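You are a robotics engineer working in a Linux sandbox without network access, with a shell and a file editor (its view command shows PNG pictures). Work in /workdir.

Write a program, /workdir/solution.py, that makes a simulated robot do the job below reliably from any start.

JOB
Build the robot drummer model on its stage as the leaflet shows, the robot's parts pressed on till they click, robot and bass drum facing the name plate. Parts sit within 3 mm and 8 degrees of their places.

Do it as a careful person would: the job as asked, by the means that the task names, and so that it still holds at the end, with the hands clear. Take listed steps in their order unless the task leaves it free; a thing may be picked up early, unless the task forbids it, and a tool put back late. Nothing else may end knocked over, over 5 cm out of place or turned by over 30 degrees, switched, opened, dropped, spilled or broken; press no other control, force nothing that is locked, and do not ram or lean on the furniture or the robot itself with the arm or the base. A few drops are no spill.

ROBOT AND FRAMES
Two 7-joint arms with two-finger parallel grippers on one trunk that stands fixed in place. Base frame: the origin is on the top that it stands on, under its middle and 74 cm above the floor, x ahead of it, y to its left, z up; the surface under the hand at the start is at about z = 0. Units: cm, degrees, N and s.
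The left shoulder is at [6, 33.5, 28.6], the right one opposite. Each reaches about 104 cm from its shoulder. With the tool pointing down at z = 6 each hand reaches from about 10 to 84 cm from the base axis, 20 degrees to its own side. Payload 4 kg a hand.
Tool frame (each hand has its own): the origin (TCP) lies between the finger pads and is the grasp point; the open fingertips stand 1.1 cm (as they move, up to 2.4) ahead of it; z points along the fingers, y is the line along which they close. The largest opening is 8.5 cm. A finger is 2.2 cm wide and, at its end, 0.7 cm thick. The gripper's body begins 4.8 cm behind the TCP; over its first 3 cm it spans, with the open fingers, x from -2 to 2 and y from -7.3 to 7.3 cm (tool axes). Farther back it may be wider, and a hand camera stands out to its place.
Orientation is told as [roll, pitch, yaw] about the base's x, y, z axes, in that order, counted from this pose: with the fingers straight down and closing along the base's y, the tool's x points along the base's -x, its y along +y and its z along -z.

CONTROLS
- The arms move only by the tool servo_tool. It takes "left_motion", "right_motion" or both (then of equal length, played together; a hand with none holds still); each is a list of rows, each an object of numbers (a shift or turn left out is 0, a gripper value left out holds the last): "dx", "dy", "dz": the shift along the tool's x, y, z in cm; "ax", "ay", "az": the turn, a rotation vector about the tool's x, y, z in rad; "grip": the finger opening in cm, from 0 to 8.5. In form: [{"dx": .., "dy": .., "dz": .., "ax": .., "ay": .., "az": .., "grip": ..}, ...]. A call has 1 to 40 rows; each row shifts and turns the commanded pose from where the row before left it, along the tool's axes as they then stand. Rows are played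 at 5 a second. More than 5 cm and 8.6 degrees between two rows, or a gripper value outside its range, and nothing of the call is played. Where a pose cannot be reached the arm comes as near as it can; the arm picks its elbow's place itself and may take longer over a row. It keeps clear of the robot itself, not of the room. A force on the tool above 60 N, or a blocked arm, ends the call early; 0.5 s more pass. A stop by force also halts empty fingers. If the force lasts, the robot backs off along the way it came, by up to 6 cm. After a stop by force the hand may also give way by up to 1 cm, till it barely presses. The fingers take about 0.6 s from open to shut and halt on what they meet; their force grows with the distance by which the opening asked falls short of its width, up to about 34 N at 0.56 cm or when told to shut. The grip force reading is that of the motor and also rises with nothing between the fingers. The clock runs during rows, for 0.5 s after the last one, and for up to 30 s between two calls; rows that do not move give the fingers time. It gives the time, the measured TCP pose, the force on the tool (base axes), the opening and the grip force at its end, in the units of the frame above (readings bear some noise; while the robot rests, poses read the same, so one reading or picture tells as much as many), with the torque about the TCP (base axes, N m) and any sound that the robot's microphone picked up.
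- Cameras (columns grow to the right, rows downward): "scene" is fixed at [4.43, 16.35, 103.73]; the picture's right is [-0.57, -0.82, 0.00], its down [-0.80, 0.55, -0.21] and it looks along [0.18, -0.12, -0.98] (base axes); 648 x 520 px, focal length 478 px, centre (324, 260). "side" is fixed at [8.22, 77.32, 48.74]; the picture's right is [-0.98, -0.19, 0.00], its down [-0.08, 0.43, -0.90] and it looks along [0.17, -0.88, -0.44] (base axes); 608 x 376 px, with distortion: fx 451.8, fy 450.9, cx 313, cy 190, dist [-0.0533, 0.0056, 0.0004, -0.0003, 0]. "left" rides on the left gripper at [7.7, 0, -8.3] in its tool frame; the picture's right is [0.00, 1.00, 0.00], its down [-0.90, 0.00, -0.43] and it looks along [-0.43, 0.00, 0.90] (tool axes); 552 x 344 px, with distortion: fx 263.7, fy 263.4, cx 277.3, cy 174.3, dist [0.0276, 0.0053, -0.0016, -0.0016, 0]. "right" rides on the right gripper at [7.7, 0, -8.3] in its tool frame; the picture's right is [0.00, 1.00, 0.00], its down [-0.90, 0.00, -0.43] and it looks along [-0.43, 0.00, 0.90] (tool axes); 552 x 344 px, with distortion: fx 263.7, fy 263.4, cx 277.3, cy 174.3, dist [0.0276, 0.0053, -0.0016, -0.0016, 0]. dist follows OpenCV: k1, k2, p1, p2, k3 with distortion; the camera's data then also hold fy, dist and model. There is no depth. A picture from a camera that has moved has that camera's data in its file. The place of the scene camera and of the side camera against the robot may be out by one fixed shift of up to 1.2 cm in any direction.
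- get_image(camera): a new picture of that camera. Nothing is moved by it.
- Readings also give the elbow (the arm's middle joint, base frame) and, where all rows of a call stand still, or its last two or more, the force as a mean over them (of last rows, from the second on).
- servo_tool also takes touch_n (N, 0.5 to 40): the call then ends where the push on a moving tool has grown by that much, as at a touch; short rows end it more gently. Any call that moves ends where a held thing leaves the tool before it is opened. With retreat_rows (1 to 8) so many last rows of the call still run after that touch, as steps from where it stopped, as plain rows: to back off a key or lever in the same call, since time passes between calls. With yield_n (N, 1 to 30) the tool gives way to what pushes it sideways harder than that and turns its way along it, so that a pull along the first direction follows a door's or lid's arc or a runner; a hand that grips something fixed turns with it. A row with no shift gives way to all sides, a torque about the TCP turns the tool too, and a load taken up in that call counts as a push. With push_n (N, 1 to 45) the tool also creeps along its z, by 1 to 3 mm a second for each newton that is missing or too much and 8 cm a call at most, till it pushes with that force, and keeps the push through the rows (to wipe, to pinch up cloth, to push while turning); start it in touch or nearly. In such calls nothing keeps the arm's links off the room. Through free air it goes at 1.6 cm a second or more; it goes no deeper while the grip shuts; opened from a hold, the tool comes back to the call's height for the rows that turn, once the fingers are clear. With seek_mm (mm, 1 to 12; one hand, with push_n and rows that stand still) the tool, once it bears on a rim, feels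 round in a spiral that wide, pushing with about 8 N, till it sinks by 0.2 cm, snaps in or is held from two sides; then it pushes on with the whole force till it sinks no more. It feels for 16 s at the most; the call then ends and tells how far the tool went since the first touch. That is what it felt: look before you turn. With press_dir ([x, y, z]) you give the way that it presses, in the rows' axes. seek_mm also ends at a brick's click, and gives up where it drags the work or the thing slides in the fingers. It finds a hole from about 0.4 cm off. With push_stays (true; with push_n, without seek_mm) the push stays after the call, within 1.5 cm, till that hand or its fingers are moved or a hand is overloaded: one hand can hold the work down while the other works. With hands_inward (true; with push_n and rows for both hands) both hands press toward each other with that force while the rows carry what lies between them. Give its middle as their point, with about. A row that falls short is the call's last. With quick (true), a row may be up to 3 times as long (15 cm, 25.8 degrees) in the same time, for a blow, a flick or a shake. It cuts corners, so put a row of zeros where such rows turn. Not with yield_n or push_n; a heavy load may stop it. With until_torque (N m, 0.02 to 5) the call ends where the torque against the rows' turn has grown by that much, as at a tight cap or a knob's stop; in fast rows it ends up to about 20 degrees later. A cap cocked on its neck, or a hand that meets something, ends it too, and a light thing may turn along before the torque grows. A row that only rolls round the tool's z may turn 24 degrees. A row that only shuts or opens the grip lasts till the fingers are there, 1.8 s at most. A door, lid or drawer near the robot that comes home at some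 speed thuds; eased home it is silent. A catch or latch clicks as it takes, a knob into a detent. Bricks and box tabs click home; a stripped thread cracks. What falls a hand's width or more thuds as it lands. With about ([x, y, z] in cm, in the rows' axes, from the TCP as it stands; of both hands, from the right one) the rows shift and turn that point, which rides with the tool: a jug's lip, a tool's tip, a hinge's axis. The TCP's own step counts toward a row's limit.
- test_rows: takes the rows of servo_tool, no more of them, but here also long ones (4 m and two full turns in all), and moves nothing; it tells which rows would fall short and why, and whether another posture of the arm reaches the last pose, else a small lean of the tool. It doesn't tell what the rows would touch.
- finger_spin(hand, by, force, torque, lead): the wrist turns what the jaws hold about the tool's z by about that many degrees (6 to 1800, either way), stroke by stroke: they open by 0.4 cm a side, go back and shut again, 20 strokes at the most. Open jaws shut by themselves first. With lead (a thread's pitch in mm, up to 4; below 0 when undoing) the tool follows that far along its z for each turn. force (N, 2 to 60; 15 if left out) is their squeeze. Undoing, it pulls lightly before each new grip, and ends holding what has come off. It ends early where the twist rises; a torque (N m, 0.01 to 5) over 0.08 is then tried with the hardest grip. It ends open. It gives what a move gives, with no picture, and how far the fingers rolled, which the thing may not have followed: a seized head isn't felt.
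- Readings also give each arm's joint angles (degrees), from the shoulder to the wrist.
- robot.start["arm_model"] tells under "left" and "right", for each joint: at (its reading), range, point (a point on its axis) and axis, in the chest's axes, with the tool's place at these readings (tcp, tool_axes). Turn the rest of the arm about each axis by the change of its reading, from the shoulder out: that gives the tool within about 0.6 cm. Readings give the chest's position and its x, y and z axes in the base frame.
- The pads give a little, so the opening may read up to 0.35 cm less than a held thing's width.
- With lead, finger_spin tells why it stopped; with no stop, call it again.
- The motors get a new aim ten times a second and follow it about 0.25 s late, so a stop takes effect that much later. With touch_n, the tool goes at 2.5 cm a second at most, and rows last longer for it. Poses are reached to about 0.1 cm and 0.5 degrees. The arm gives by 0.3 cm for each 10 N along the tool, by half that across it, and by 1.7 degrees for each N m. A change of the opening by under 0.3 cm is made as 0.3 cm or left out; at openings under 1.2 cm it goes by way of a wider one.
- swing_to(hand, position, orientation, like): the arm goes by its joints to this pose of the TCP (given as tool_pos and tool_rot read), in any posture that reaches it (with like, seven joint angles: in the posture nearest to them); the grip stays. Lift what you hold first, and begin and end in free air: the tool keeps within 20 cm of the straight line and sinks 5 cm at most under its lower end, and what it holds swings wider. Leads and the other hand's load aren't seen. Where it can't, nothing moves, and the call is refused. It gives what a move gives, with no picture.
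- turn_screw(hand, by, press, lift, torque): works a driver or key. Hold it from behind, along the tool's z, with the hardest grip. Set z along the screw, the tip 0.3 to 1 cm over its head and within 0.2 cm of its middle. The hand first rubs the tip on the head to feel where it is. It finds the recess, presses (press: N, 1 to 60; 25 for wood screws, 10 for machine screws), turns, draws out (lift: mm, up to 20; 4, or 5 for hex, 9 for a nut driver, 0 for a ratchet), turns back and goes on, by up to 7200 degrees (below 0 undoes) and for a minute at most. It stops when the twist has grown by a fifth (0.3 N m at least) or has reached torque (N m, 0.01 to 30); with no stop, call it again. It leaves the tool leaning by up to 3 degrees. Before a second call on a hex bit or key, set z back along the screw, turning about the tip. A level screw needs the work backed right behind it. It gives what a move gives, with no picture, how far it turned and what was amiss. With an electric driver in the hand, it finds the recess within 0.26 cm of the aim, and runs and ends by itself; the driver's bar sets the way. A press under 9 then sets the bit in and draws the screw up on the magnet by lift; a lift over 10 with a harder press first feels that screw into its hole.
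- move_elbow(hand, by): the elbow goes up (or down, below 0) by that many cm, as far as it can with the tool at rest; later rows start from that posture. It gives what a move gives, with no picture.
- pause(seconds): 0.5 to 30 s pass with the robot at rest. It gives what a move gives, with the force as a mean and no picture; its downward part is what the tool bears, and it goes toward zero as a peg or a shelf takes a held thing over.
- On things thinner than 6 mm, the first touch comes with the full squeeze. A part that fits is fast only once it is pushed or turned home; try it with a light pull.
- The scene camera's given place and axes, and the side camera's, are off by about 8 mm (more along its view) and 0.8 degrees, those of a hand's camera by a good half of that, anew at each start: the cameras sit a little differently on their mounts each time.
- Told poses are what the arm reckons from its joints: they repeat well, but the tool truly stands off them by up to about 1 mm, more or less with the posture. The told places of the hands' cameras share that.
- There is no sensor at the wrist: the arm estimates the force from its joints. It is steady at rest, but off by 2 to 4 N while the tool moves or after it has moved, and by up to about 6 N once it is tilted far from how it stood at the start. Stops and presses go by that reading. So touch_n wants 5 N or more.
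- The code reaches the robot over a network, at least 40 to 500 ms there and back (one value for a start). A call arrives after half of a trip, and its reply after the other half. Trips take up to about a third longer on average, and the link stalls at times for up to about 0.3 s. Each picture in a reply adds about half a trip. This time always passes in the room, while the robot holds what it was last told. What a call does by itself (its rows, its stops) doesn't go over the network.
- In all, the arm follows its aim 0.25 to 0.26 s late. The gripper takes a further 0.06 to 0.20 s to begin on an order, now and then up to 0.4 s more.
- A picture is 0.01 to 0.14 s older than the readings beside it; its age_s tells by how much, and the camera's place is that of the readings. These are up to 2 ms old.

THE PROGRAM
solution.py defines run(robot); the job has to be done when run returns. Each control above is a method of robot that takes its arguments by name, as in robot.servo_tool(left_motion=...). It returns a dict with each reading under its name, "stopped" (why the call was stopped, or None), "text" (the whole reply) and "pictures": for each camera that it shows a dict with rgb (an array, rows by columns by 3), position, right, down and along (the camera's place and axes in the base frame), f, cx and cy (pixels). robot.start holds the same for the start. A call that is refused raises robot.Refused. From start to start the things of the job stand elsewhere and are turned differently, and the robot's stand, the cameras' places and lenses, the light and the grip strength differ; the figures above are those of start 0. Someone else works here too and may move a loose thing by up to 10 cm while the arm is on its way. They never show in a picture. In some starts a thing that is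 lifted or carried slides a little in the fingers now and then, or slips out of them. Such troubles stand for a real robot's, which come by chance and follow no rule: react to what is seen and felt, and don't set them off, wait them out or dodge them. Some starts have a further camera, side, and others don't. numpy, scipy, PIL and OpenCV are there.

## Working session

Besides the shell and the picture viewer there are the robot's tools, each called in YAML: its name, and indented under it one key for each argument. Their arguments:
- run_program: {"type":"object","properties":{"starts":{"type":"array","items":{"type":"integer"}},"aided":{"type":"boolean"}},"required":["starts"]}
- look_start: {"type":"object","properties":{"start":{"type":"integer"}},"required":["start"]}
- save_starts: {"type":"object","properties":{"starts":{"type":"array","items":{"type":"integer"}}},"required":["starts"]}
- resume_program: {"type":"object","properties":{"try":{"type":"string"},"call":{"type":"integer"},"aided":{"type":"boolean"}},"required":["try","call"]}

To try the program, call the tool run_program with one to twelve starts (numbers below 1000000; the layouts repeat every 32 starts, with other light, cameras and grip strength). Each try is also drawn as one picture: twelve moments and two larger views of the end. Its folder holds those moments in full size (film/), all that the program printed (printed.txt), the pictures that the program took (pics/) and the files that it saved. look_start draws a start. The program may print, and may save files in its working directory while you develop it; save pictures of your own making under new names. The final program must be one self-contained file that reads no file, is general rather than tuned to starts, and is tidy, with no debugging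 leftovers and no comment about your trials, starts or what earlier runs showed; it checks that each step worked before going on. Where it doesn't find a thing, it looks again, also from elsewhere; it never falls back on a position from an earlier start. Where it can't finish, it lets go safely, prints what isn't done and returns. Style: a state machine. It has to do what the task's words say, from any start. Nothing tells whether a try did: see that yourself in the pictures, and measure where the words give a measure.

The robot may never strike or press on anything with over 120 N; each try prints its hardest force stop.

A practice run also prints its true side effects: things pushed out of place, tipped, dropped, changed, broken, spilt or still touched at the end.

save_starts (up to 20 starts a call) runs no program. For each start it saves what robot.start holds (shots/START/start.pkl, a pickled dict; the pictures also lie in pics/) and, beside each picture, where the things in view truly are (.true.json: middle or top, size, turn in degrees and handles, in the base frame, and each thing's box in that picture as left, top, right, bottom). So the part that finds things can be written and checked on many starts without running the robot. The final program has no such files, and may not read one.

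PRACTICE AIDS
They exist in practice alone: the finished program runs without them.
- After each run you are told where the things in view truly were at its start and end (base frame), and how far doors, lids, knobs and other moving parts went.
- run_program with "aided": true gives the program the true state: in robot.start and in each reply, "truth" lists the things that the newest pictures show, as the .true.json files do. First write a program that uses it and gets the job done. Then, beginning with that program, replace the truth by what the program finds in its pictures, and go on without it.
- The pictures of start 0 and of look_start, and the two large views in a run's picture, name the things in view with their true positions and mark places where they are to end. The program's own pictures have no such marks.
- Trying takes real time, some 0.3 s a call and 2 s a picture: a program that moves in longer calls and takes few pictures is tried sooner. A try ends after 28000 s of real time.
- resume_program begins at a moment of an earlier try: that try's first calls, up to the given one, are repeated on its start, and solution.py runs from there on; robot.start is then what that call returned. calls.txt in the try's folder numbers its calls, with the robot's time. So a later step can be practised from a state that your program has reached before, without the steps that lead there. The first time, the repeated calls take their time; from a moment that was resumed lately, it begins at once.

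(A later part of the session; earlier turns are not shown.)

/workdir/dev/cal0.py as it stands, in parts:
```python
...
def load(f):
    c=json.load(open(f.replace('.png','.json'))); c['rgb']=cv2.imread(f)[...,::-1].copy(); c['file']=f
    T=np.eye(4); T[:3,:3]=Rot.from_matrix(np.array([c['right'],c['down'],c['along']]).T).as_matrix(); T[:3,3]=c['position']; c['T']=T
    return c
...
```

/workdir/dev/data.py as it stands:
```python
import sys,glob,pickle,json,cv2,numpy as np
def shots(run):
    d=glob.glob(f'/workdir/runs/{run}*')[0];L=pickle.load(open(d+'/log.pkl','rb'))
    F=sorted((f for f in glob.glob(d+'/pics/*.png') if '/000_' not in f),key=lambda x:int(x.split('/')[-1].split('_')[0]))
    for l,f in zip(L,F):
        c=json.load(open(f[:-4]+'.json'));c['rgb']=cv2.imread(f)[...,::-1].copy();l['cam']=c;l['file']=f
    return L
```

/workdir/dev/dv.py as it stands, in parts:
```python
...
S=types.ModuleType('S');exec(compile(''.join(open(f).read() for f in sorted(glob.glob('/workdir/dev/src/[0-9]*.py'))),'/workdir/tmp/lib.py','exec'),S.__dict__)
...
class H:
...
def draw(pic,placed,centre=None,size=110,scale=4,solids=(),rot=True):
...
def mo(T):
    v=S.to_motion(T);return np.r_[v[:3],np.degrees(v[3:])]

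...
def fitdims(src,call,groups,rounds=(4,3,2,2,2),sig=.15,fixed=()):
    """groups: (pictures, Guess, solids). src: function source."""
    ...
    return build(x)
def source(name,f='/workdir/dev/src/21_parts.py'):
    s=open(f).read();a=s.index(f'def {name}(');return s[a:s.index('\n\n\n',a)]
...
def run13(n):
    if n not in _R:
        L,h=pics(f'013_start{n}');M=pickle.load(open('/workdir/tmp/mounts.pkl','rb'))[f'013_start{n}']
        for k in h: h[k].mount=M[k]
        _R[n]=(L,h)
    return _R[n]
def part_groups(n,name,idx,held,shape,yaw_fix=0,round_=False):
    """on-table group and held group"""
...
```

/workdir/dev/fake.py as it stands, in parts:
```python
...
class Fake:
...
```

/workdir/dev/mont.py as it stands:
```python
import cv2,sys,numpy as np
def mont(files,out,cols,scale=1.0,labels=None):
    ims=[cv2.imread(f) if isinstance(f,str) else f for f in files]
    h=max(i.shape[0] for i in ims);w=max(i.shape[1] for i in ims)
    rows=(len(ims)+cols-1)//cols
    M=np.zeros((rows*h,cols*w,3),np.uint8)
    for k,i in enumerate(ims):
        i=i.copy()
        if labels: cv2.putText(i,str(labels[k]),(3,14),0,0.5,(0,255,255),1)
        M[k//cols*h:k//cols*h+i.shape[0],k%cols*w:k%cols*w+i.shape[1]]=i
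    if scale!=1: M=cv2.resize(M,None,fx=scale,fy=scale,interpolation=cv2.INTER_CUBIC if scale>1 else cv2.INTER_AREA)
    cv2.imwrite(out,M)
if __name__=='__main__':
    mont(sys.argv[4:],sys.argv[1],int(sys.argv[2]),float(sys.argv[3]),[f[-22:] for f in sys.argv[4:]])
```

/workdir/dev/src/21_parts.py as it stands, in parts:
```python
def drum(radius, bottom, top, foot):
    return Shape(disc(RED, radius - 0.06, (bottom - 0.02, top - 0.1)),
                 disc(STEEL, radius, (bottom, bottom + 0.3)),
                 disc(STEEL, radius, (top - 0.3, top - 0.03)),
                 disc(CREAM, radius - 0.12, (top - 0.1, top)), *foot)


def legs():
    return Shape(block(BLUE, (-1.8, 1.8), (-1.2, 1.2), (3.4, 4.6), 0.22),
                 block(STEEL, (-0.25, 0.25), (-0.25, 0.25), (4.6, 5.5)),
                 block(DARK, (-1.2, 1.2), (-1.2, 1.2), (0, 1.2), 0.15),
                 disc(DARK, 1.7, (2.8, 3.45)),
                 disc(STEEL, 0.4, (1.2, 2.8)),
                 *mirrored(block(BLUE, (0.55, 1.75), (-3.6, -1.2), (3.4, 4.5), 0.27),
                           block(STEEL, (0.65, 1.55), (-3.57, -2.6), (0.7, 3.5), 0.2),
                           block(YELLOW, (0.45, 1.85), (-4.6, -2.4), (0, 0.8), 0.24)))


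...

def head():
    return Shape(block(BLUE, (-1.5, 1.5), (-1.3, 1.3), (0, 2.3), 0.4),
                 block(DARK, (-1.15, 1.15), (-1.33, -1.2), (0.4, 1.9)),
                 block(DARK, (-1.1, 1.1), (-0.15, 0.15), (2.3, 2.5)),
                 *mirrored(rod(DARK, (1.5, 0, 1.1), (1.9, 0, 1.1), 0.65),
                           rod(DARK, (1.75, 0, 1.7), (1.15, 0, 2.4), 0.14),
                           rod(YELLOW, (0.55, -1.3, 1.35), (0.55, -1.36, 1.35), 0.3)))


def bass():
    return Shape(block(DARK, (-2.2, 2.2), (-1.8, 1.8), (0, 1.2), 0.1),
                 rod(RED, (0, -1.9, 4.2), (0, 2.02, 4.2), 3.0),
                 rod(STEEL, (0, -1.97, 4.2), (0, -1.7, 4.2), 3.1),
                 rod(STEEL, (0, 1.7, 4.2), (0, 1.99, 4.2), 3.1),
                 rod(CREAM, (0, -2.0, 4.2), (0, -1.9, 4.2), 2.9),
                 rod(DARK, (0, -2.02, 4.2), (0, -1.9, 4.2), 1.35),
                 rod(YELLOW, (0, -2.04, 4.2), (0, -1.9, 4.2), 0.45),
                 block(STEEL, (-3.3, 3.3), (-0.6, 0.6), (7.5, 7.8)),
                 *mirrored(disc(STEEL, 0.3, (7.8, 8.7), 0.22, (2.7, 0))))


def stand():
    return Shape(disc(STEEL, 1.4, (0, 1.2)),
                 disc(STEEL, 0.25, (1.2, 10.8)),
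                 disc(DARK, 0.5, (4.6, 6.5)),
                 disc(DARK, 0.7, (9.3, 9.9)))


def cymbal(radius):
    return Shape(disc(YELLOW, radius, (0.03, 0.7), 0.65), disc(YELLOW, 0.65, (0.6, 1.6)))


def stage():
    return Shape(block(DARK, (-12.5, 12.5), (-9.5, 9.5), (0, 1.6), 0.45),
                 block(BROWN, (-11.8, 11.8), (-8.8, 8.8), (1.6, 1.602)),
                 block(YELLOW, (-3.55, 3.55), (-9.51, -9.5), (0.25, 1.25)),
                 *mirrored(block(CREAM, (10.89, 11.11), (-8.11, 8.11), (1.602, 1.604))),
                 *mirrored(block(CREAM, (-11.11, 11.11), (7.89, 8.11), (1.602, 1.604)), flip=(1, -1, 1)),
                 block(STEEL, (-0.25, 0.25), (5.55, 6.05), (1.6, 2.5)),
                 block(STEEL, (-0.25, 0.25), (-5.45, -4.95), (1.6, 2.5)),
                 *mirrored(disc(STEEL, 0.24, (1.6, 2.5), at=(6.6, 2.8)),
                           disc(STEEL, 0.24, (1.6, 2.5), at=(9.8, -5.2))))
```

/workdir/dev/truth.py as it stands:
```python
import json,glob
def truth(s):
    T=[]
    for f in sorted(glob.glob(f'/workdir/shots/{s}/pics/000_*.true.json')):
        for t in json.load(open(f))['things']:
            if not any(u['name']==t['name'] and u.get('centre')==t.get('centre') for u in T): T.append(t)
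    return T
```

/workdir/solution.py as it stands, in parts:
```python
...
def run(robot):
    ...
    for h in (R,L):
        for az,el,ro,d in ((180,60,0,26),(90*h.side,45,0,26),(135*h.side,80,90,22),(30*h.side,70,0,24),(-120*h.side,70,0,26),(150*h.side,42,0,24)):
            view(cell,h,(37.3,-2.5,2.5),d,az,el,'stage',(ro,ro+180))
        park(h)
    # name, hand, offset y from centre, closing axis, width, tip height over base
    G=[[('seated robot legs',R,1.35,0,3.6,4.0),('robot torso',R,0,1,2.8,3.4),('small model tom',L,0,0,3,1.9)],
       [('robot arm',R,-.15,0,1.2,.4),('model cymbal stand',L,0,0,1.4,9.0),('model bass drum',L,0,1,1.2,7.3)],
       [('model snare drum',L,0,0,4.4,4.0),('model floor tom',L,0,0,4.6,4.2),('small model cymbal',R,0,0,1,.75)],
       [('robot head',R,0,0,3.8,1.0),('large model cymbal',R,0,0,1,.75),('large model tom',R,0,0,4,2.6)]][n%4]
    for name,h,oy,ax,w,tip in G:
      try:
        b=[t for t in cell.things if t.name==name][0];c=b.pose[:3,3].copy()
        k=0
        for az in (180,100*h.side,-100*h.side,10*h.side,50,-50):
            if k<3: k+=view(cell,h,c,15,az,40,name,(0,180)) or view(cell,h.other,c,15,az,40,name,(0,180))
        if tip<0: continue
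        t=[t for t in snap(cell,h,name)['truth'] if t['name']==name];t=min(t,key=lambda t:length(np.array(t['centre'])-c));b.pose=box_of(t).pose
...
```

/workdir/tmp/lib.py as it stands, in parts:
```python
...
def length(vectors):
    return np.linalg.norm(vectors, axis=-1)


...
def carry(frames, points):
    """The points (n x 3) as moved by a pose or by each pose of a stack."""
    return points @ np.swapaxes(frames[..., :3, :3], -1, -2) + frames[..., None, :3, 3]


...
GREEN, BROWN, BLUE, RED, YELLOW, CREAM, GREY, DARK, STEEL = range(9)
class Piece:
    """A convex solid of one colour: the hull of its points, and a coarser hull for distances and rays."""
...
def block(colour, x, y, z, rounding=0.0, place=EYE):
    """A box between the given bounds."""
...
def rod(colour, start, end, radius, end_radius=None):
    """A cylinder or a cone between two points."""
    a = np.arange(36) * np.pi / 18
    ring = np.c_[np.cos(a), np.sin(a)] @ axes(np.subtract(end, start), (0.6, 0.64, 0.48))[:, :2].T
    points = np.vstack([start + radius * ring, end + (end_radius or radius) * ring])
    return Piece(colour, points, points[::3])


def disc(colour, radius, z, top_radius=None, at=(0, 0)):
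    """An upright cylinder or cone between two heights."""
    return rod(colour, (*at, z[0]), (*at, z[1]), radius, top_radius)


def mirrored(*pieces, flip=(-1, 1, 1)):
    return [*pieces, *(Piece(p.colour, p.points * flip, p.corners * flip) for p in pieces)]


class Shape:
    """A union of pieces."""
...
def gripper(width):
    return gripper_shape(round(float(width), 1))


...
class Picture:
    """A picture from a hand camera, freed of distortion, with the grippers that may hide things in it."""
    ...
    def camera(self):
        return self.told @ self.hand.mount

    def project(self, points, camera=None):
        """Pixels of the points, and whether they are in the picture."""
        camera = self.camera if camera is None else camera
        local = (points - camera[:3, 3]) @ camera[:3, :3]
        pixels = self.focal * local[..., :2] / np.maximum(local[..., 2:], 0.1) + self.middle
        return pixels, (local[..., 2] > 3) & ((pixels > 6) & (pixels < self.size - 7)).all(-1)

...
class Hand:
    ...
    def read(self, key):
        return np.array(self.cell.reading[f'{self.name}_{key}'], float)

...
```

View /workdir/tmp/a.png

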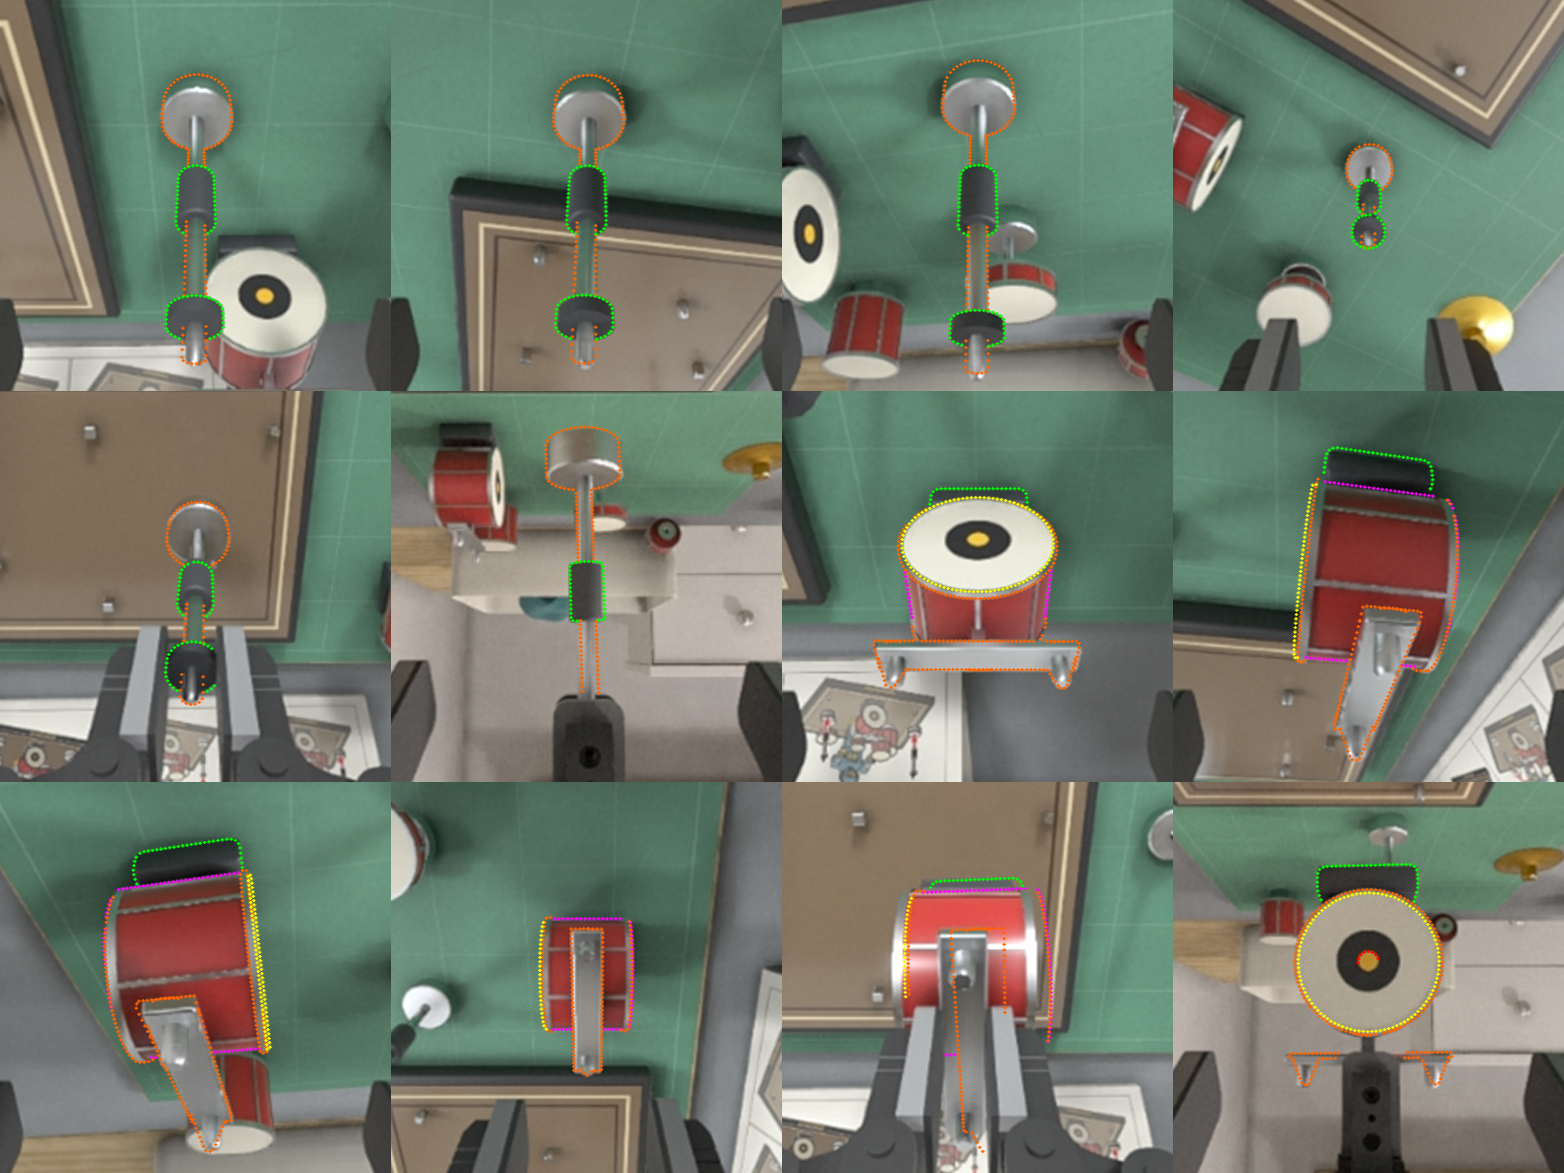

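```bash
cd /workdir && cat > /tmp/a.py <<'E'
from dv import *
L,h=run13(46)
sh=S.bass();G=part_groups(46,'model bass drum',range(33,38),(38,39),sh)
ims=[]
def crop(p,pt,size,scale): return draw(p,[],centre=p.project(np.array(pt)[None])[0][0],size=size,scale=scale,rot=True)
T=G[1][1].pose
ims.append(crop(L[39]['pic'],S.carry(T,np.array([[0,0,6.5]]))[0],125,4))
T=G[0][1].pose
ims.append(crop(L[33]['pic'],S.carry(T,np.array([[0,0,6.5]]))[0],125,4))
ims.append(crop(L[35]['pic'],S.carry(T,np.array([[0,0,6.5]]))[0],125,4))
L,h=run13(78)
for name,i in (('model snare drum',18),('model floor tom',28),('small model cymbal',38)):
    t=[t for t in L[i]['truth'] if t['name']==name][0];ims.append(crop(L[i]['pic'],t['centre'],125,4))
mont(ims,'tmp/a.png',3)
E
dev/py /tmp/a.py
```

```text
(no output)
```

View /workdir/tmp/a.png

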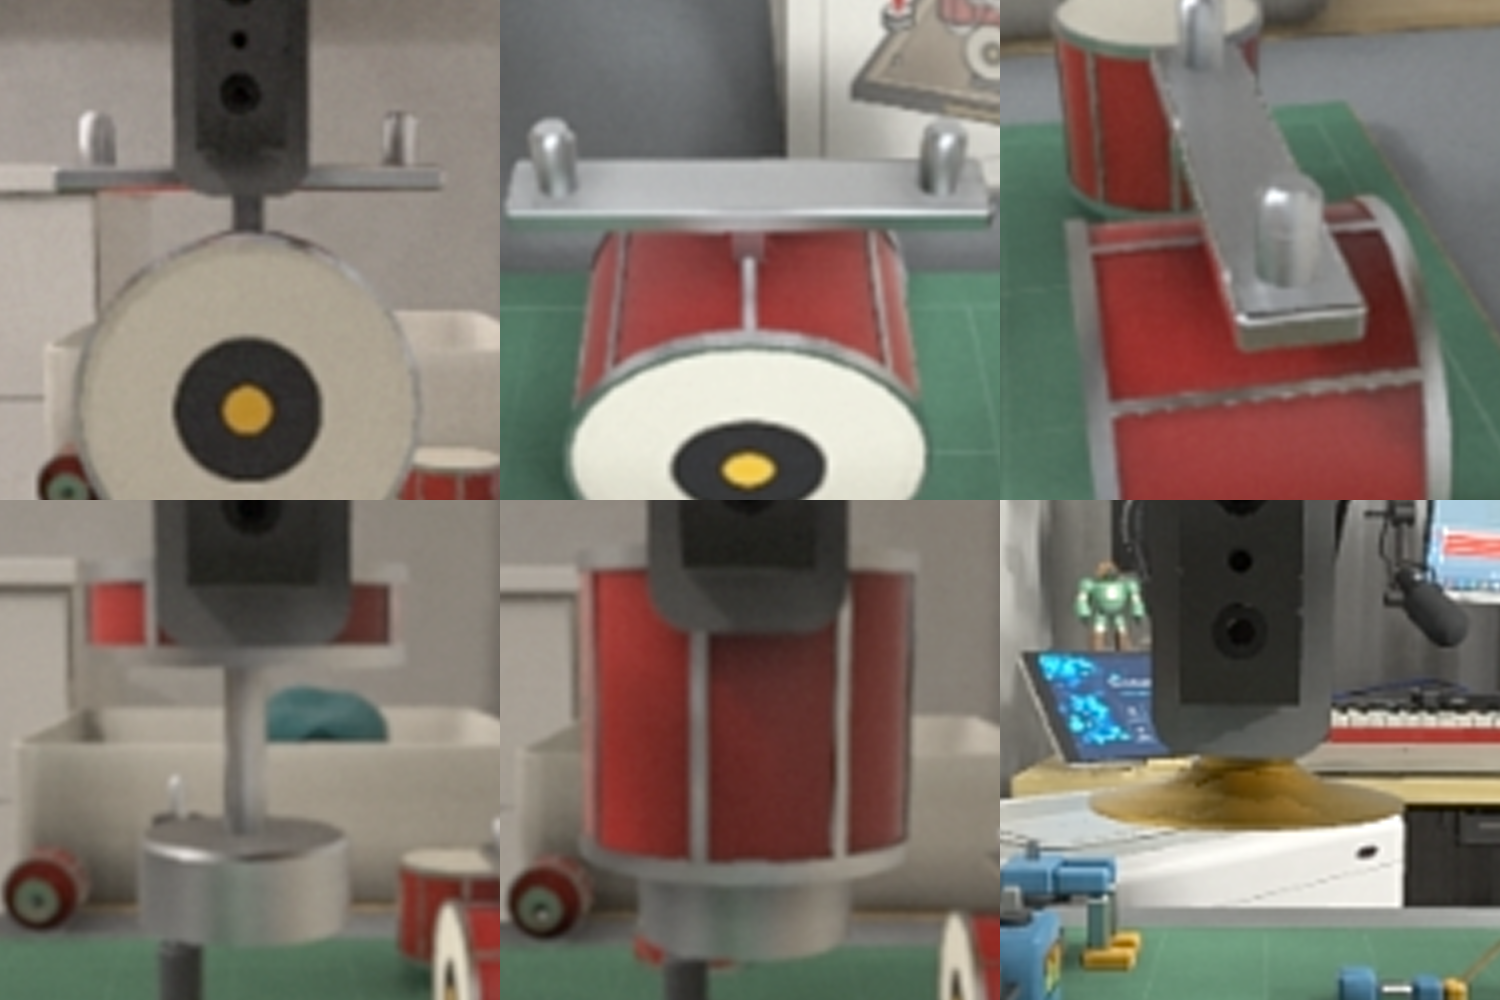

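```bash
cd /workdir && python3 - <<'E'
p='dev/src/21_parts.py';s=open(p).read()
a=s.index('def bass():');b=s.index('def stage')
s=s[:a]+'''def bass():
    def hoop(colour, radius, y):
        return rod(colour, (0, y[0], 4.0), (0, y[1], 4.0), radius)

    return Shape(block(DARK, (-2.0, 2.0), (-1.8, 1.8), (0, 1.25), 0.3),
                 hoop(RED, 2.73, (-1.7, 1.7)),
                 hoop(STEEL, 2.82, (-2.0, -1.7)), hoop(STEEL, 2.82, (1.7, 2.0)),
                 hoop(CREAM, 2.68, (-2.002, -2)),
                 hoop(DARK, 1.15, (-2.004, -2.002)),
                 hoop(YELLOW, 0.4, (-2.006, -2.004)),
                 hoop(RED, 2.68, (2, 2.002)),
                 disc(STEEL, 0.25, (6.7, 7.5)),
                 block(STEEL, (-3.3, 3.3), (-0.6, 0.6), (7.5, 7.8)),
                 *mirrored(disc(STEEL, 0.26, (7.8, 8.65), at=(2.6, 0))))


def stand():
    return Shape(disc(STEEL, 1.4, (0, 1.2)),
                 disc(STEEL, 0.25, (1.2, 10.7)),
                 disc(DARK, 0.55, (4.5, 6.5)),
                 disc(DARK, 0.7, (9.4, 9.9)))


def cymbal(radius):
    return Shape(disc(YELLOW, radius, (0.03, 0.4), 1.05), disc(YELLOW, 1.05, (0.4, 0.8), 0.65), disc(YELLOW, 0.65, (0.8, 1.6)))


'''+s[b:]
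open(p,'w').write(s)
E
cat > /tmp/a.py <<'E'
from dv import *
ims=[]
sh=S.bass();G=part_groups(46,'model bass drum',range(33,38),(38,39),sh)
G[1][1].first=G[1][1].first
src=source('bass').replace('(-2.002, -2)','(-2002e-3, -2)').replace('-2.004','-2004e-3').replace('-2.002','-2002e-3').replace('-2.006','-2006e-3').replace('2.002','2002e-3').replace('(-2.0, -1.7)','(-2, -1.7)').replace('(1.7, 2.0)','(1.7, 2)')
sh=fitdims(src,'bass()',G,rounds=(4,4,3,2,2),sig=.1)
print([mo(g.change) for _,g,_ in G])
ims+=[draw(p,[(sh,g.pose)],size=200,scale=1.9,rot=False) for P,g,_ in G for p in P]
ims=[ims[i] for i in (0,1,5,6)]
snare='''def snare():
    r, bottom, top = 2.2, 3.5, 4.9
    return Shape(disc(RED, r - 0.08, (bottom, top - 1e-1)),
                 disc(STEEL, r, (bottom, bottom + 0.25)), disc(STEEL, r, (top - 0.25, top)),
                 disc(CREAM, r - 0.12, (top, top+2e-3)),
                 disc(STEEL, 1.4, (0, 1.2)), disc(STEEL, 0.3, (1.2, bottom)))'''
ns=dict(S.__dict__);exec(snare,ns);sh=ns['snare']()
G=part_groups(78,'model snare drum',range(12,17),(17,18),sh,round_=True)
sh=fitdims(snare,'snare()',G,rounds=(4,4,3,2,2),sig=.1);print([mo(g.change) for _,g,_ in G])
im=[draw(p,[(sh,g.pose)],size=150,scale=2.53,rot=False) for P,g,_ in G for p in P];ims+=[im[i] for i in (0,1,5,6)]
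snare=snare.replace('2.2, 3.5, 4.9','2.3, 1.1, 5.2').replace(', disc(STEEL, 0.3, (1.2, bottom))','').replace('(0, 1.2)','(0, bottom)')
ns=dict(S.__dict__);exec(snare,ns);sh=ns['snare']()
G=part_groups(78,'model floor tom',range(22,27),(27,28),sh,round_=True)
sh=fitdims(snare,'snare()',G,rounds=(4,4,3,2,2),sig=.1);print([mo(g.change) for _,g,_ in G])
im=[draw(p,[(sh,g.pose)],size=150,scale=2.53,rot=False) for P,g,_ in G for p in P];ims+=[im[i] for i in (0,1,5,6)]
mont(ims,'tmp/a.png',4)
E
dev/py /tmp/a.py
```

```text
def bass():
    def hoop(colour, radius, y):
        return rod(colour, (0, y[0], 3.92), (0, y[1], 3.92), radius)

    return Shape(block(DARK, (-1.99, 1.99), (-1.81, 1.81), (0, 1.24), 0.22),
                 hoop(RED, 2.75, (-1.72, 1.72)),
                 hoop(STEEL, 2.79, (-2, -1.77)), hoop(STEEL, 2.79, (1.77, 2)),
                 hoop(CREAM, 2.65, (-2002e-3, -2)),
                 hoop(DARK, 1.18, (-2004e-3, -2002e-3)),
                 hoop(YELLOW, 0.37, (-2006e-3, -2004e-3)),
                 hoop(RED, 2.68, (2, 2002e-3)),
                 disc(STEEL, 0.25, (6.69, 7.50)),
                 block(STEEL, (-3.30, 3.30), (-0.61, 0.61), (7.51, 7.73)),
                 *mirrored(disc(STEEL, 0.24, (7.80, 8.70), at=(2.58, 0)))) 
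  med res 0.69
[array([ 0.01, -0.11, -0.03, -0.15,  0.17, -0.5 ]), array([-0.01,  0.09,  0.1 ,  0.53, -0.88,  2.05])]
def snare():
    r, bottom, top = 2.20, 3.41, 4.91
    return Shape(disc(RED, r - 0.11, (bottom, top - 1e-1)),
                 disc(STEEL, r, (bottom, bottom + 0.21)), disc(STEEL, r, (top - 0.21, top)),
                 disc(CREAM, r - 0.14, (top, top+2e-3)),
                 disc(STEEL, 1.47, (0, 1.22)), disc(STEEL, 0.30, (1.22, bottom))) 
  med res 0.41
[array([ 0.03, -0.02, -0.01,  0.12, -0.27, -0.  ]), array([ 0.05, -0.07, -0.08, -0.27, -0.34, -0.  ])]
def snare():
    r, bottom, top = 2.31, 1.19, 5.19
    return Shape(disc(RED, r - 0.13, (bottom, top - 1e-1)),
                 disc(STEEL, r, (bottom, bottom + 0.22)), disc(STEEL, r, (top - 0.22, top)),
                 disc(CREAM, r - 0.14, (top, top+2e-3)),
                 disc(STEEL, 1.47, (0, bottom))) 
  med res 0.38
[array([ 0.05, -0.04,  0.06, -0.12, -0.18,  0.  ]), array([ 0.01,  0.1 , -0.06,  0.65, -0.26,  0.  ])]
```

View /workdir/tmp/a.png

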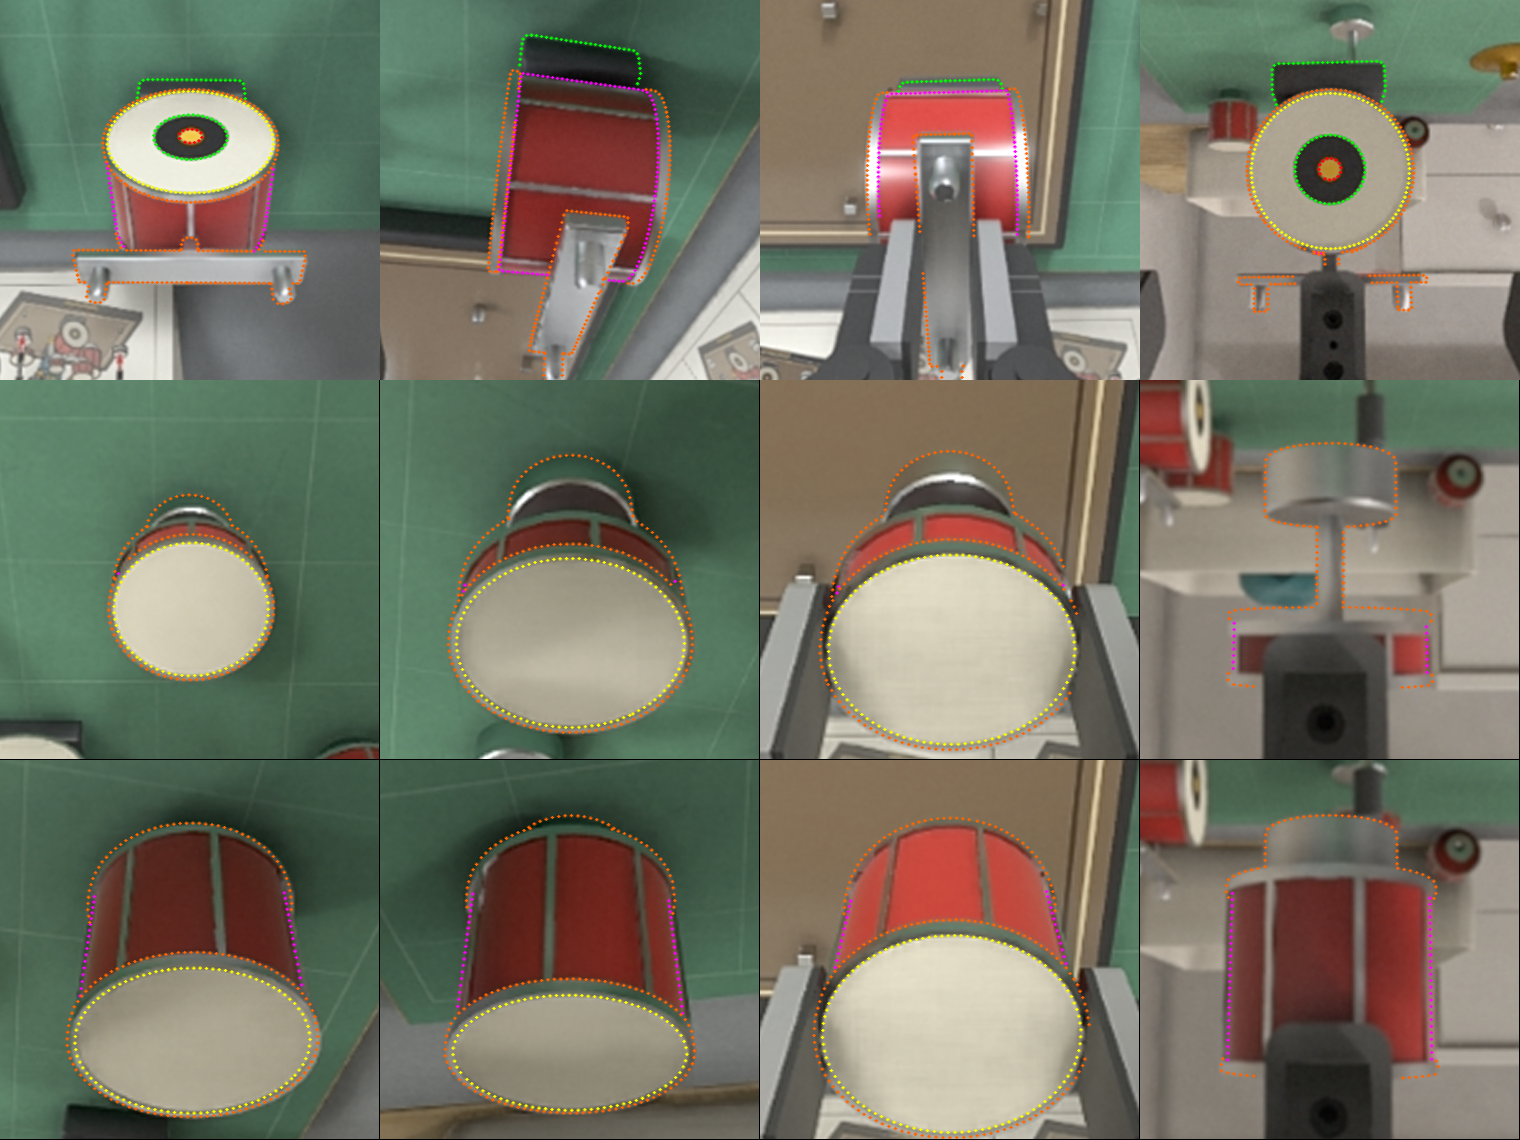

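```bash
cd /workdir && python3 - <<'E'
p='dev/src/21_parts.py';s=open(p).read()
a=s.index('def drum(');b=s.index('def legs')
s=s[:a]+'''def drum(radius, bottom, top, *foot):
    return Shape(disc(RED, radius - 0.12, (bottom + 0.22, top - 0.22)),
                 disc(STEEL, radius, (bottom, bottom + 0.22)),
                 disc(STEEL, radius, (top - 0.22, top)),
                 disc(RED, radius - 0.14, (bottom - 0.002, bottom)),
                 disc(CREAM, radius - 0.14, (top, top + 0.002)), *foot)


'''+s[b:]
s=s.replace("hoop(RED, 2.73, (-1.7, 1.7))","hoop(RED, 2.72, (-1.76, 1.76))").replace("hoop(STEEL, 2.82, (-2.0, -1.7)), hoop(STEEL, 2.82, (1.7, 2.0))","hoop(STEEL, 2.8, (-2, -1.76)), hoop(STEEL, 2.8, (1.76, 2))").replace('CREAM, 2.68','CREAM, 2.66').replace('DARK, 1.15, (-2.004','DARK, 1.18, (-2.004').replace('YELLOW, 0.4, (-2.006','YELLOW, 0.38, (-2.006').replace('RED, 2.68','RED, 2.66').replace('(0, 1.25), 0.3)','(0, 1.2), 0.2)').replace('0.26, (7.8, 8.65)','0.24, (7.8, 8.7)')
open(p,'w').write(s)
E
cat > /tmp/a.py <<'E'
from dv import *
ims=[]
def crop(p,pt,size,scale): return draw(p,[],centre=p.project(np.array(pt)[None])[0][0],size=size,scale=scale,rot=True)
L,h=run13(22)
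for i in (34,35,36):
    t=[t for t in L[i]['truth'] if t['name']=='large model tom'][0];print(t);ims.append(crop(L[i]['pic'],t['centre'],110,3.4))
for i in (12,13,14,15,17,18):
    t=[t for t in L[i]['truth'] if t['name']=='robot head'][0];ims.append(crop(L[i]['pic'],t['centre'],110,3.4))
print(t)
L,h=run13(14)
for i in (31,36,37):
    t=[t for t in L[i]['truth'] if t['name']=='small model tom'][0];ims.append(crop(L[i]['pic'],t['centre'],110,3.4))
mont(ims,'tmp/a.png',4)
E
dev/py /tmp/a.py
```

```text
{'name': 'large model tom', 'centre': [22.6, 31.5, 2.7], 'size': [4.0, 4.0, 3.5], 'yaw': -172.0, 'tilt': 0, 'foot_top_z': [0.9, 4.4]}
{'name': 'large model tom', 'centre': [22.6, 31.5, 2.7], 'size': [4.0, 4.0, 3.5], 'yaw': -172.0, 'tilt': 0, 'foot_top_z': [0.9, 4.4]}
{'name': 'large model tom', 'centre': [22.6, 31.5, 2.7], 'size': [4.0, 4.0, 3.5], 'yaw': -172.0, 'tilt': 0, 'foot_top_z': [0.9, 4.4]}
{'name': 'robot head', 'centre': [35.1, -3.1, 14.0], 'size': [3.8, 2.6, 2.5], 'yaw': 91.0, 'tilt': 2, 'foot_top_z': [12.7, 15.3]}
```

View /workdir/tmp/a.png

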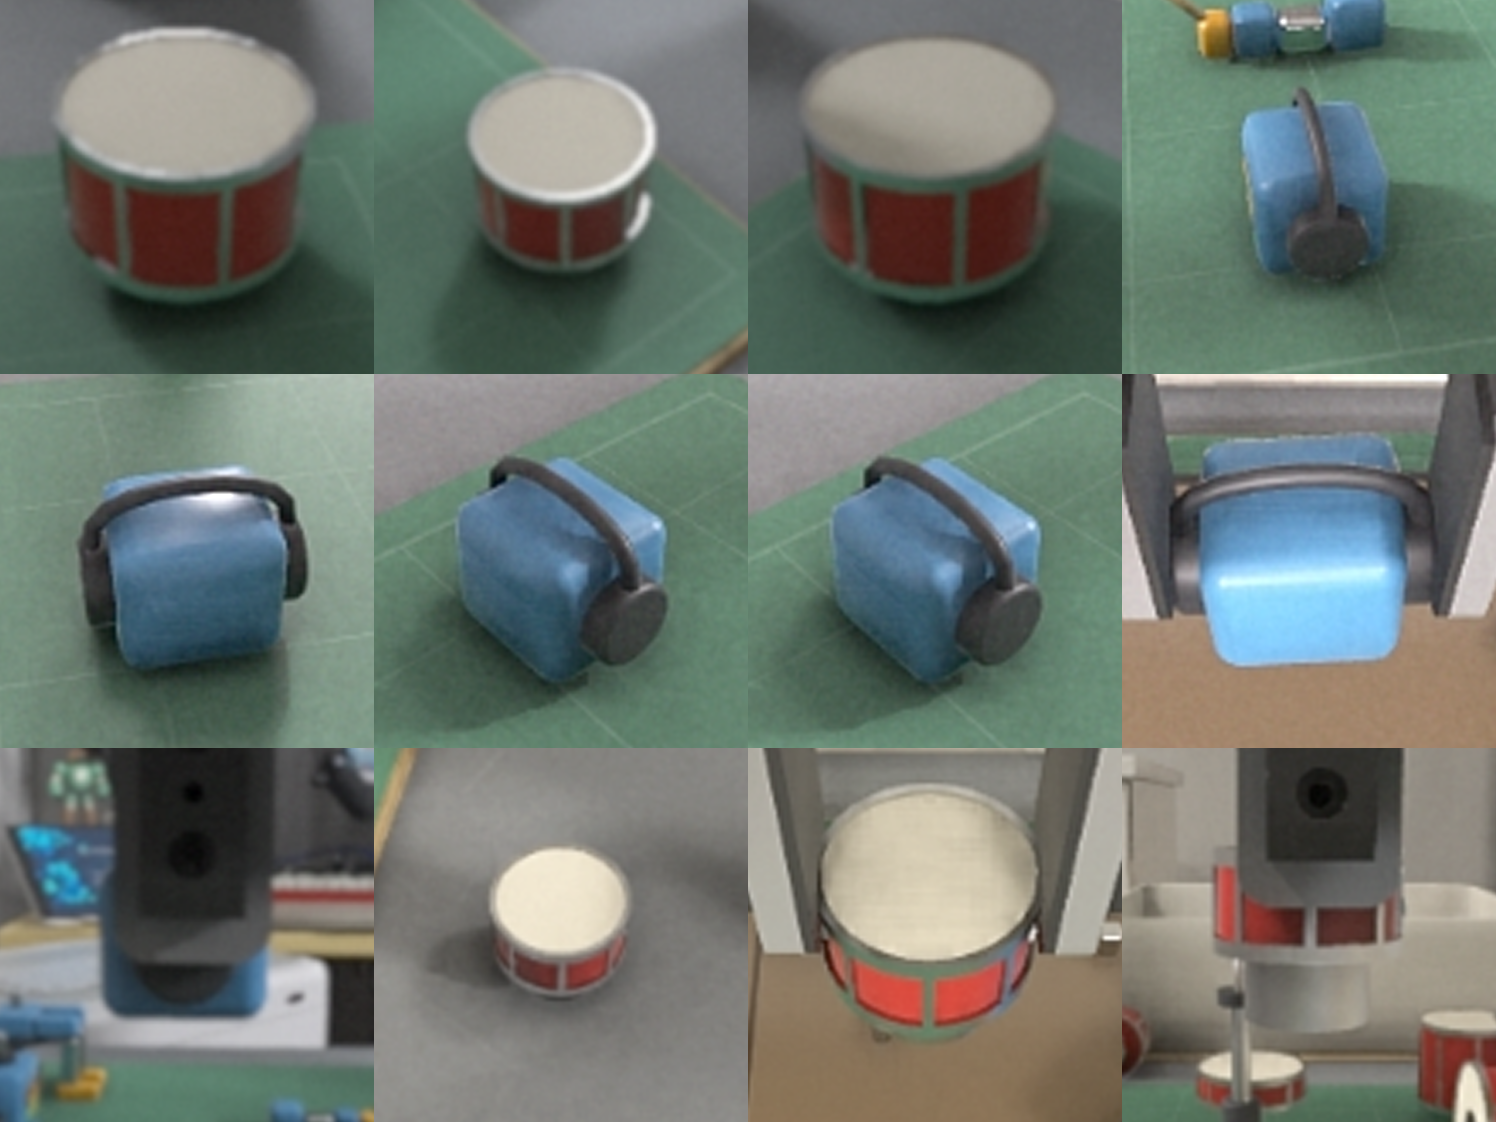

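```bash
cd /workdir && cat > /tmp/a.py <<'E'
from dv import *
ims=[]
def go(src,call,n,name,idx,held,pick,rnd=True,size=150):
    global ims
    ns=dict(S.__dict__);exec(src,ns);sh=eval(call,ns)
    G=part_groups(n,name,idx,held,sh,round_=rnd)
    sh=fitdims(src,call,G,rounds=(5,4,3,2,2),sig=.12);print([mo(g.change) for _,g,_ in G])
    im=[draw(p,[(sh,g.pose)],size=size,scale=300/size,rot=False) for P,g,_ in G for p in P];ims+=[im[i] for i in pick]
go('def f():\n    return drum(1.5, 1.1, 2.7, disc(STEEL, 1.0, (0, 1.1)))','f()',14,'small model tom',range(31,36),(36,37),(1,2,4,5,6),size=110)
go('def f():\n    return drum(2.0, 1.1, 3.5, disc(STEEL, 1.0, (0, 1.1)))','f()',22,'large model tom',range(34,37),(),(0,2),size=110)
c='''def f():
    return Shape(disc(YELLOW, R, (0.03, 0.4), 1.05), disc(YELLOW, 1.05, (0.4, 0.8), 0.65), disc(YELLOW, 0.65, (0.8, 1.6)))'''
go(c.replace('R,','2.1,'),'f()',78,'small model cymbal',range(32,37),(37,38),(0,1,5,6),size=120)
go(c.replace('R,','2.9,'),'f()',22,'large model cymbal',range(23,28),(28,29),(0,1,5,6))
h='''def f():
    return Shape(block(BLUE, (-1.5, 1.5), (-1.3, 1.3), (0, 2.2), 0.35),
                 block(DARK, (-1.15, 1.15), (-1330e-3, -1200e-3), (0.4, 1.9)),
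                 *mirrored(rod(DARK, (1500e-3, 0, 1.1), (1.9, 0, 1.1), 0.7),
                           rod(DARK, (1.7, 0, 1.6), (1.55, 0, 2.15), 0.13), rod(DARK, (1.55, 0, 2.15), (0.8, 0, 2.35), 0.13), rod(DARK, (0.8, 0, 2.35), (0, 0, 2.4), 0.13),
                           rod(YELLOW, (0.55, -1300e-3, 1.35), (0.55, -1360e-3, 1.35), 0.3)))'''
go(h,'f()',22,'robot head',range(12,17),(17,18),(0,1,2,5,6),False,110)
mont(ims,'tmp/a.png',5)
E
dev/py /tmp/a.py
```

```text
def f():
    return drum(1.50, 1.10, 2.73, disc(STEEL, 0.93, (0, 1.10))) 
  med res 0.55
[array([-0.05, -0.14, -0.  ,  0.02, -0.37,  0.  ]), array([-0.04, -0.1 ,  0.01, -0.57, -1.2 ,  0.01])]
def f():
    return drum(2.00, 1.08, 3.48, disc(STEEL, 0.97, (0, 1.08))) 
  med res 0.62
[array([ 0.05,  0.03, -0.02, -0.01, -0.  , -0.  ])]
def f():
    return Shape(disc(YELLOW, 2.09, (0.10, 0.36), 1.04), disc(YELLOW, 1.04, (0.36, 0.80), 0.64), disc(YELLOW, 0.64, (0.80, 1.54))) 
  med res 0.36
[array([ 0.02, -0.11,  0.01, -0.13, -0.07,  0.  ]), array([ 0.05,  0.11, -0.06,  0.94,  0.58, -0.  ])]
def f():
    return Shape(disc(YELLOW, 2.92, (0.07, 0.34), 1.04), disc(YELLOW, 1.04, (0.34, 0.80), 0.65), disc(YELLOW, 0.65, (0.80, 1.60))) 
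  med res 0.22
[array([-0.05,  0.02, -0.02,  0.12, -0.1 ,  0.  ]), array([-0.  , -0.1 , -0.  , -0.92, -0.89, -0.  ])]
def f():
    return Shape(block(BLUE, (-1.37, 1.37), (-1.28, 1.28), (0, 2.42), 0.31),
                 block(DARK, (-1.08, 1.08), (-1330e-3, -1200e-3), (0.40, 1.88)),
                 *mirrored(rod(DARK, (1500e-3, 0, 1.18), (1.86, 0, 1.18), 0.79),
                           rod(DARK, (1.79, 0, 1.68), (1.55, 0, 2.46), 0.15), rod(DARK, (1.55, 0, 2.46), (0.87, 0, 2.80), 0.15), rod(DARK, (0.87, 0, 2.80), (0, 0, 2.89), 0.15),
                           rod(YELLOW, (0.54, -1300e-3, 1.35), (0.54, -1360e-3, 1.35), 0.29))) 
  med res 0.32
[array([-0.06,  0.07,  0.02,  0.38, -0.22, -0.27]), array([ 0.06, -0.07,  0.14,  0.8 ,  1.51,  0.32])]
```

View /workdir/tmp/a.png

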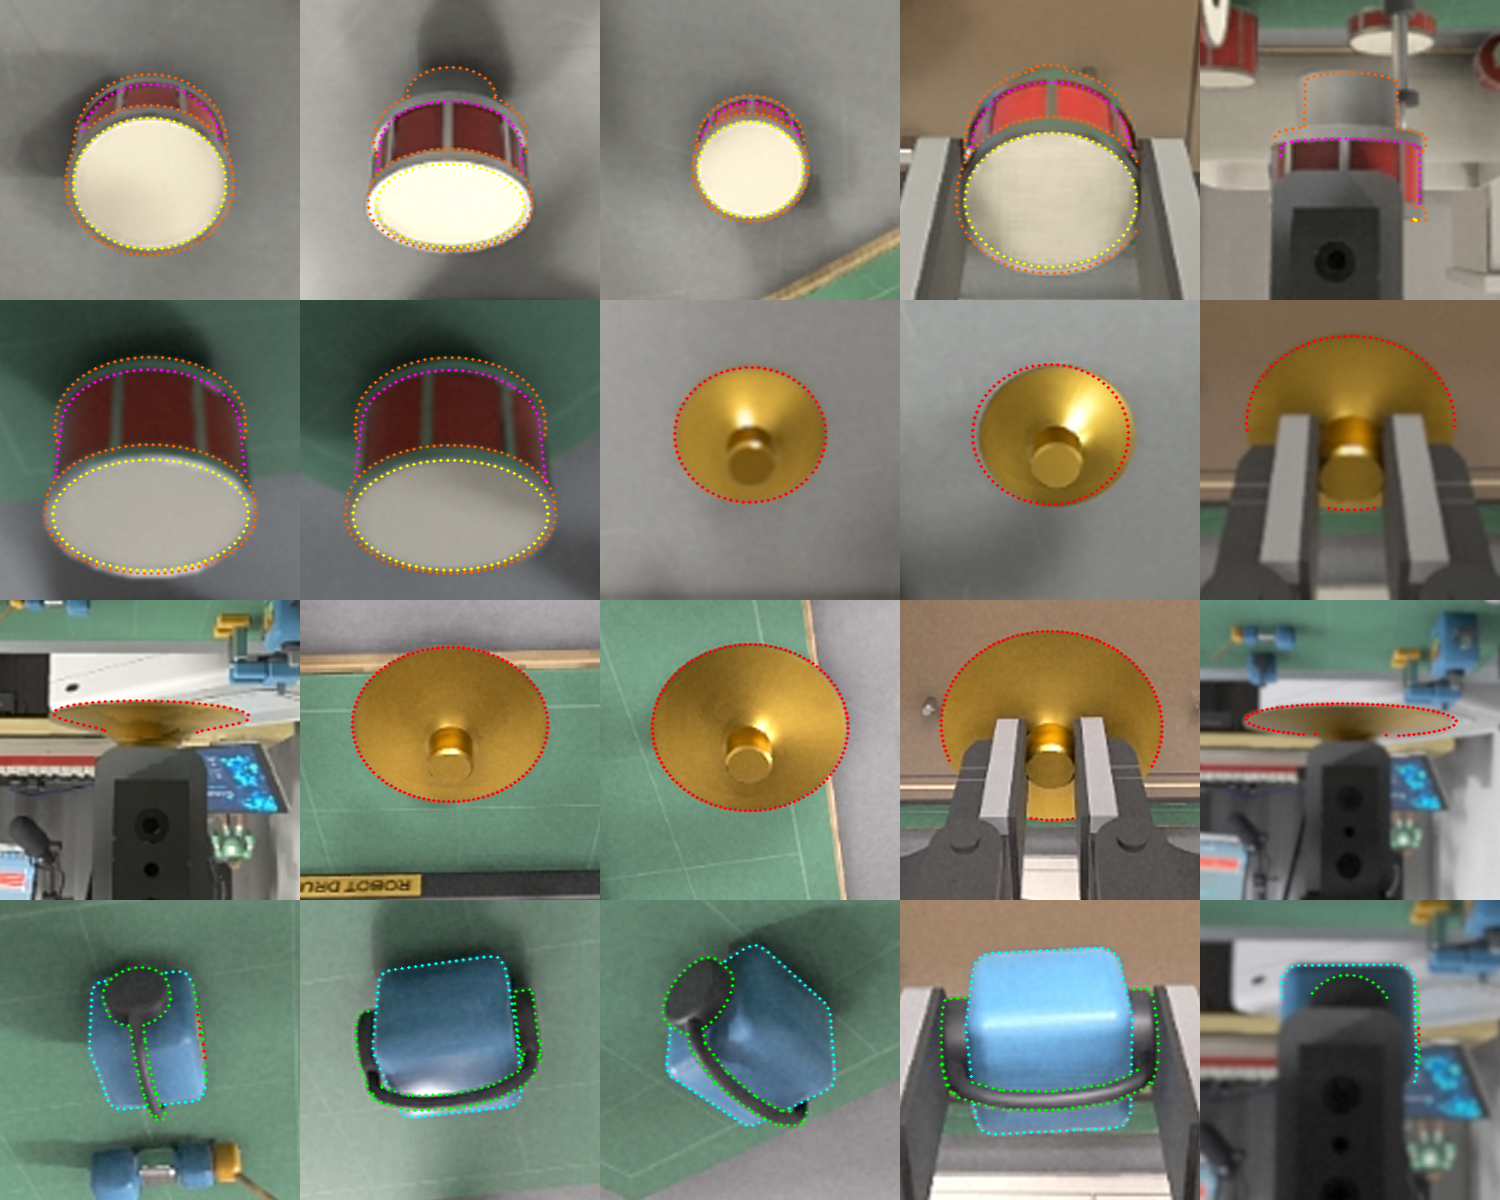

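```bash
cd /workdir && python3 - <<'E'
p='dev/src/21_parts.py';s=open(p).read()
a=s.index('def head(');b=s.index('def bass')
s=s[:a]+'''def head():
    band = [(1.78, 0, 1.7), (1.55, 0, 2.46), (0.87, 0, 2.8), (0, 0, 2.89)]
    return Shape(block(BLUE, (-1.4, 1.4), (-1.3, 1.3), (0, 2.45), 0.31),
                 block(DARK, (-1.1, 1.1), (-1.33, -1.3), (0.4, 1.9)),
                 *mirrored(rod(DARK, (1.4, 0, 1.2), (1.88, 0, 1.2), 0.79),
                           rod(YELLOW, (0.55, -1.33, 1.35), (0.55, -1.36, 1.35), 0.3),
                           *(rod(DARK, a, b, 0.15) for a, b in zip(band, band[1:]))))


'''+s[b:]
s=s.replace("disc(YELLOW, radius, (0.03, 0.4), 1.05), disc(YELLOW, 1.05, (0.4, 0.8), 0.65), disc(YELLOW, 0.65, (0.8, 1.6)))","disc(YELLOW, radius, (0.08, 0.35), 1.04),\n                 disc(YELLOW, 1.04, (0.35, 0.8), 0.65),\n                 disc(YELLOW, 0.65, (0.8, 1.6)))")
open(p,'w').write(s)
E
cat > /tmp/a.py <<'E'
from dv import *
import json
ims=[]
def wire(pic,sh,fr,scale=1.5):
    im=cv2.resize(pic.rgb[...,::-1].copy(),None,fx=scale,fy=scale,interpolation=cv2.INTER_CUBIC)
    im=(255*(im/255.)**.6).astype(np.uint8)
    for p in sh.pieces:
        P=S.carry(fr,p.points);loc=(P-pic.camera[:3,3])@pic.camera[:3,2]
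        if loc.min()<2: continue
        uv=pic.project(P)[0]*scale
        cv2.polylines(im,[cv2.convexHull(np.int32(uv))],True,(0,255,0),1,cv2.LINE_AA)
    return im
for n in (14,46,78,22):
    L,h=run13(n)
    for i,l in enumerate(L):
        o='left' if l['hand']=='right' else 'right'
        c=S.carry(l['tools'][o],np.array([[7,0,-12.],[0,0,-10],[0,0,-18]]))
        uv,ok=l['pic'].project(c)
        if ok.all(): print(n,i,l['tag'],uv.round(0).tolist(),S.length(c[0]-l['pic'].camera[:3,3]).round(0))
st=pickle.load(open('shots/0/start.pkl','rb'))
class C: pass
for n in (0,3):
  st=pickle.load(open(f'shots/{n}/start.pkl','rb'))
  if 'side' in st['pictures']:
    p=S.Picture(H('x'),st['pictures']['side'],[])
    from fake import Fake
    f=Fake(n,S);sh=S.Shape(*[S.Piece(q.colour,S.carry(f.T[k],q.points)) for k in f.T for q in S.gripper(8.5).pieces])
    ims.append(wire(p,sh,S.EYE,2.4)[:520,:1100])
mont(ims,'tmp/a.png',1)
E
dev/py /tmp/a.py
```

```text
(no output)
```

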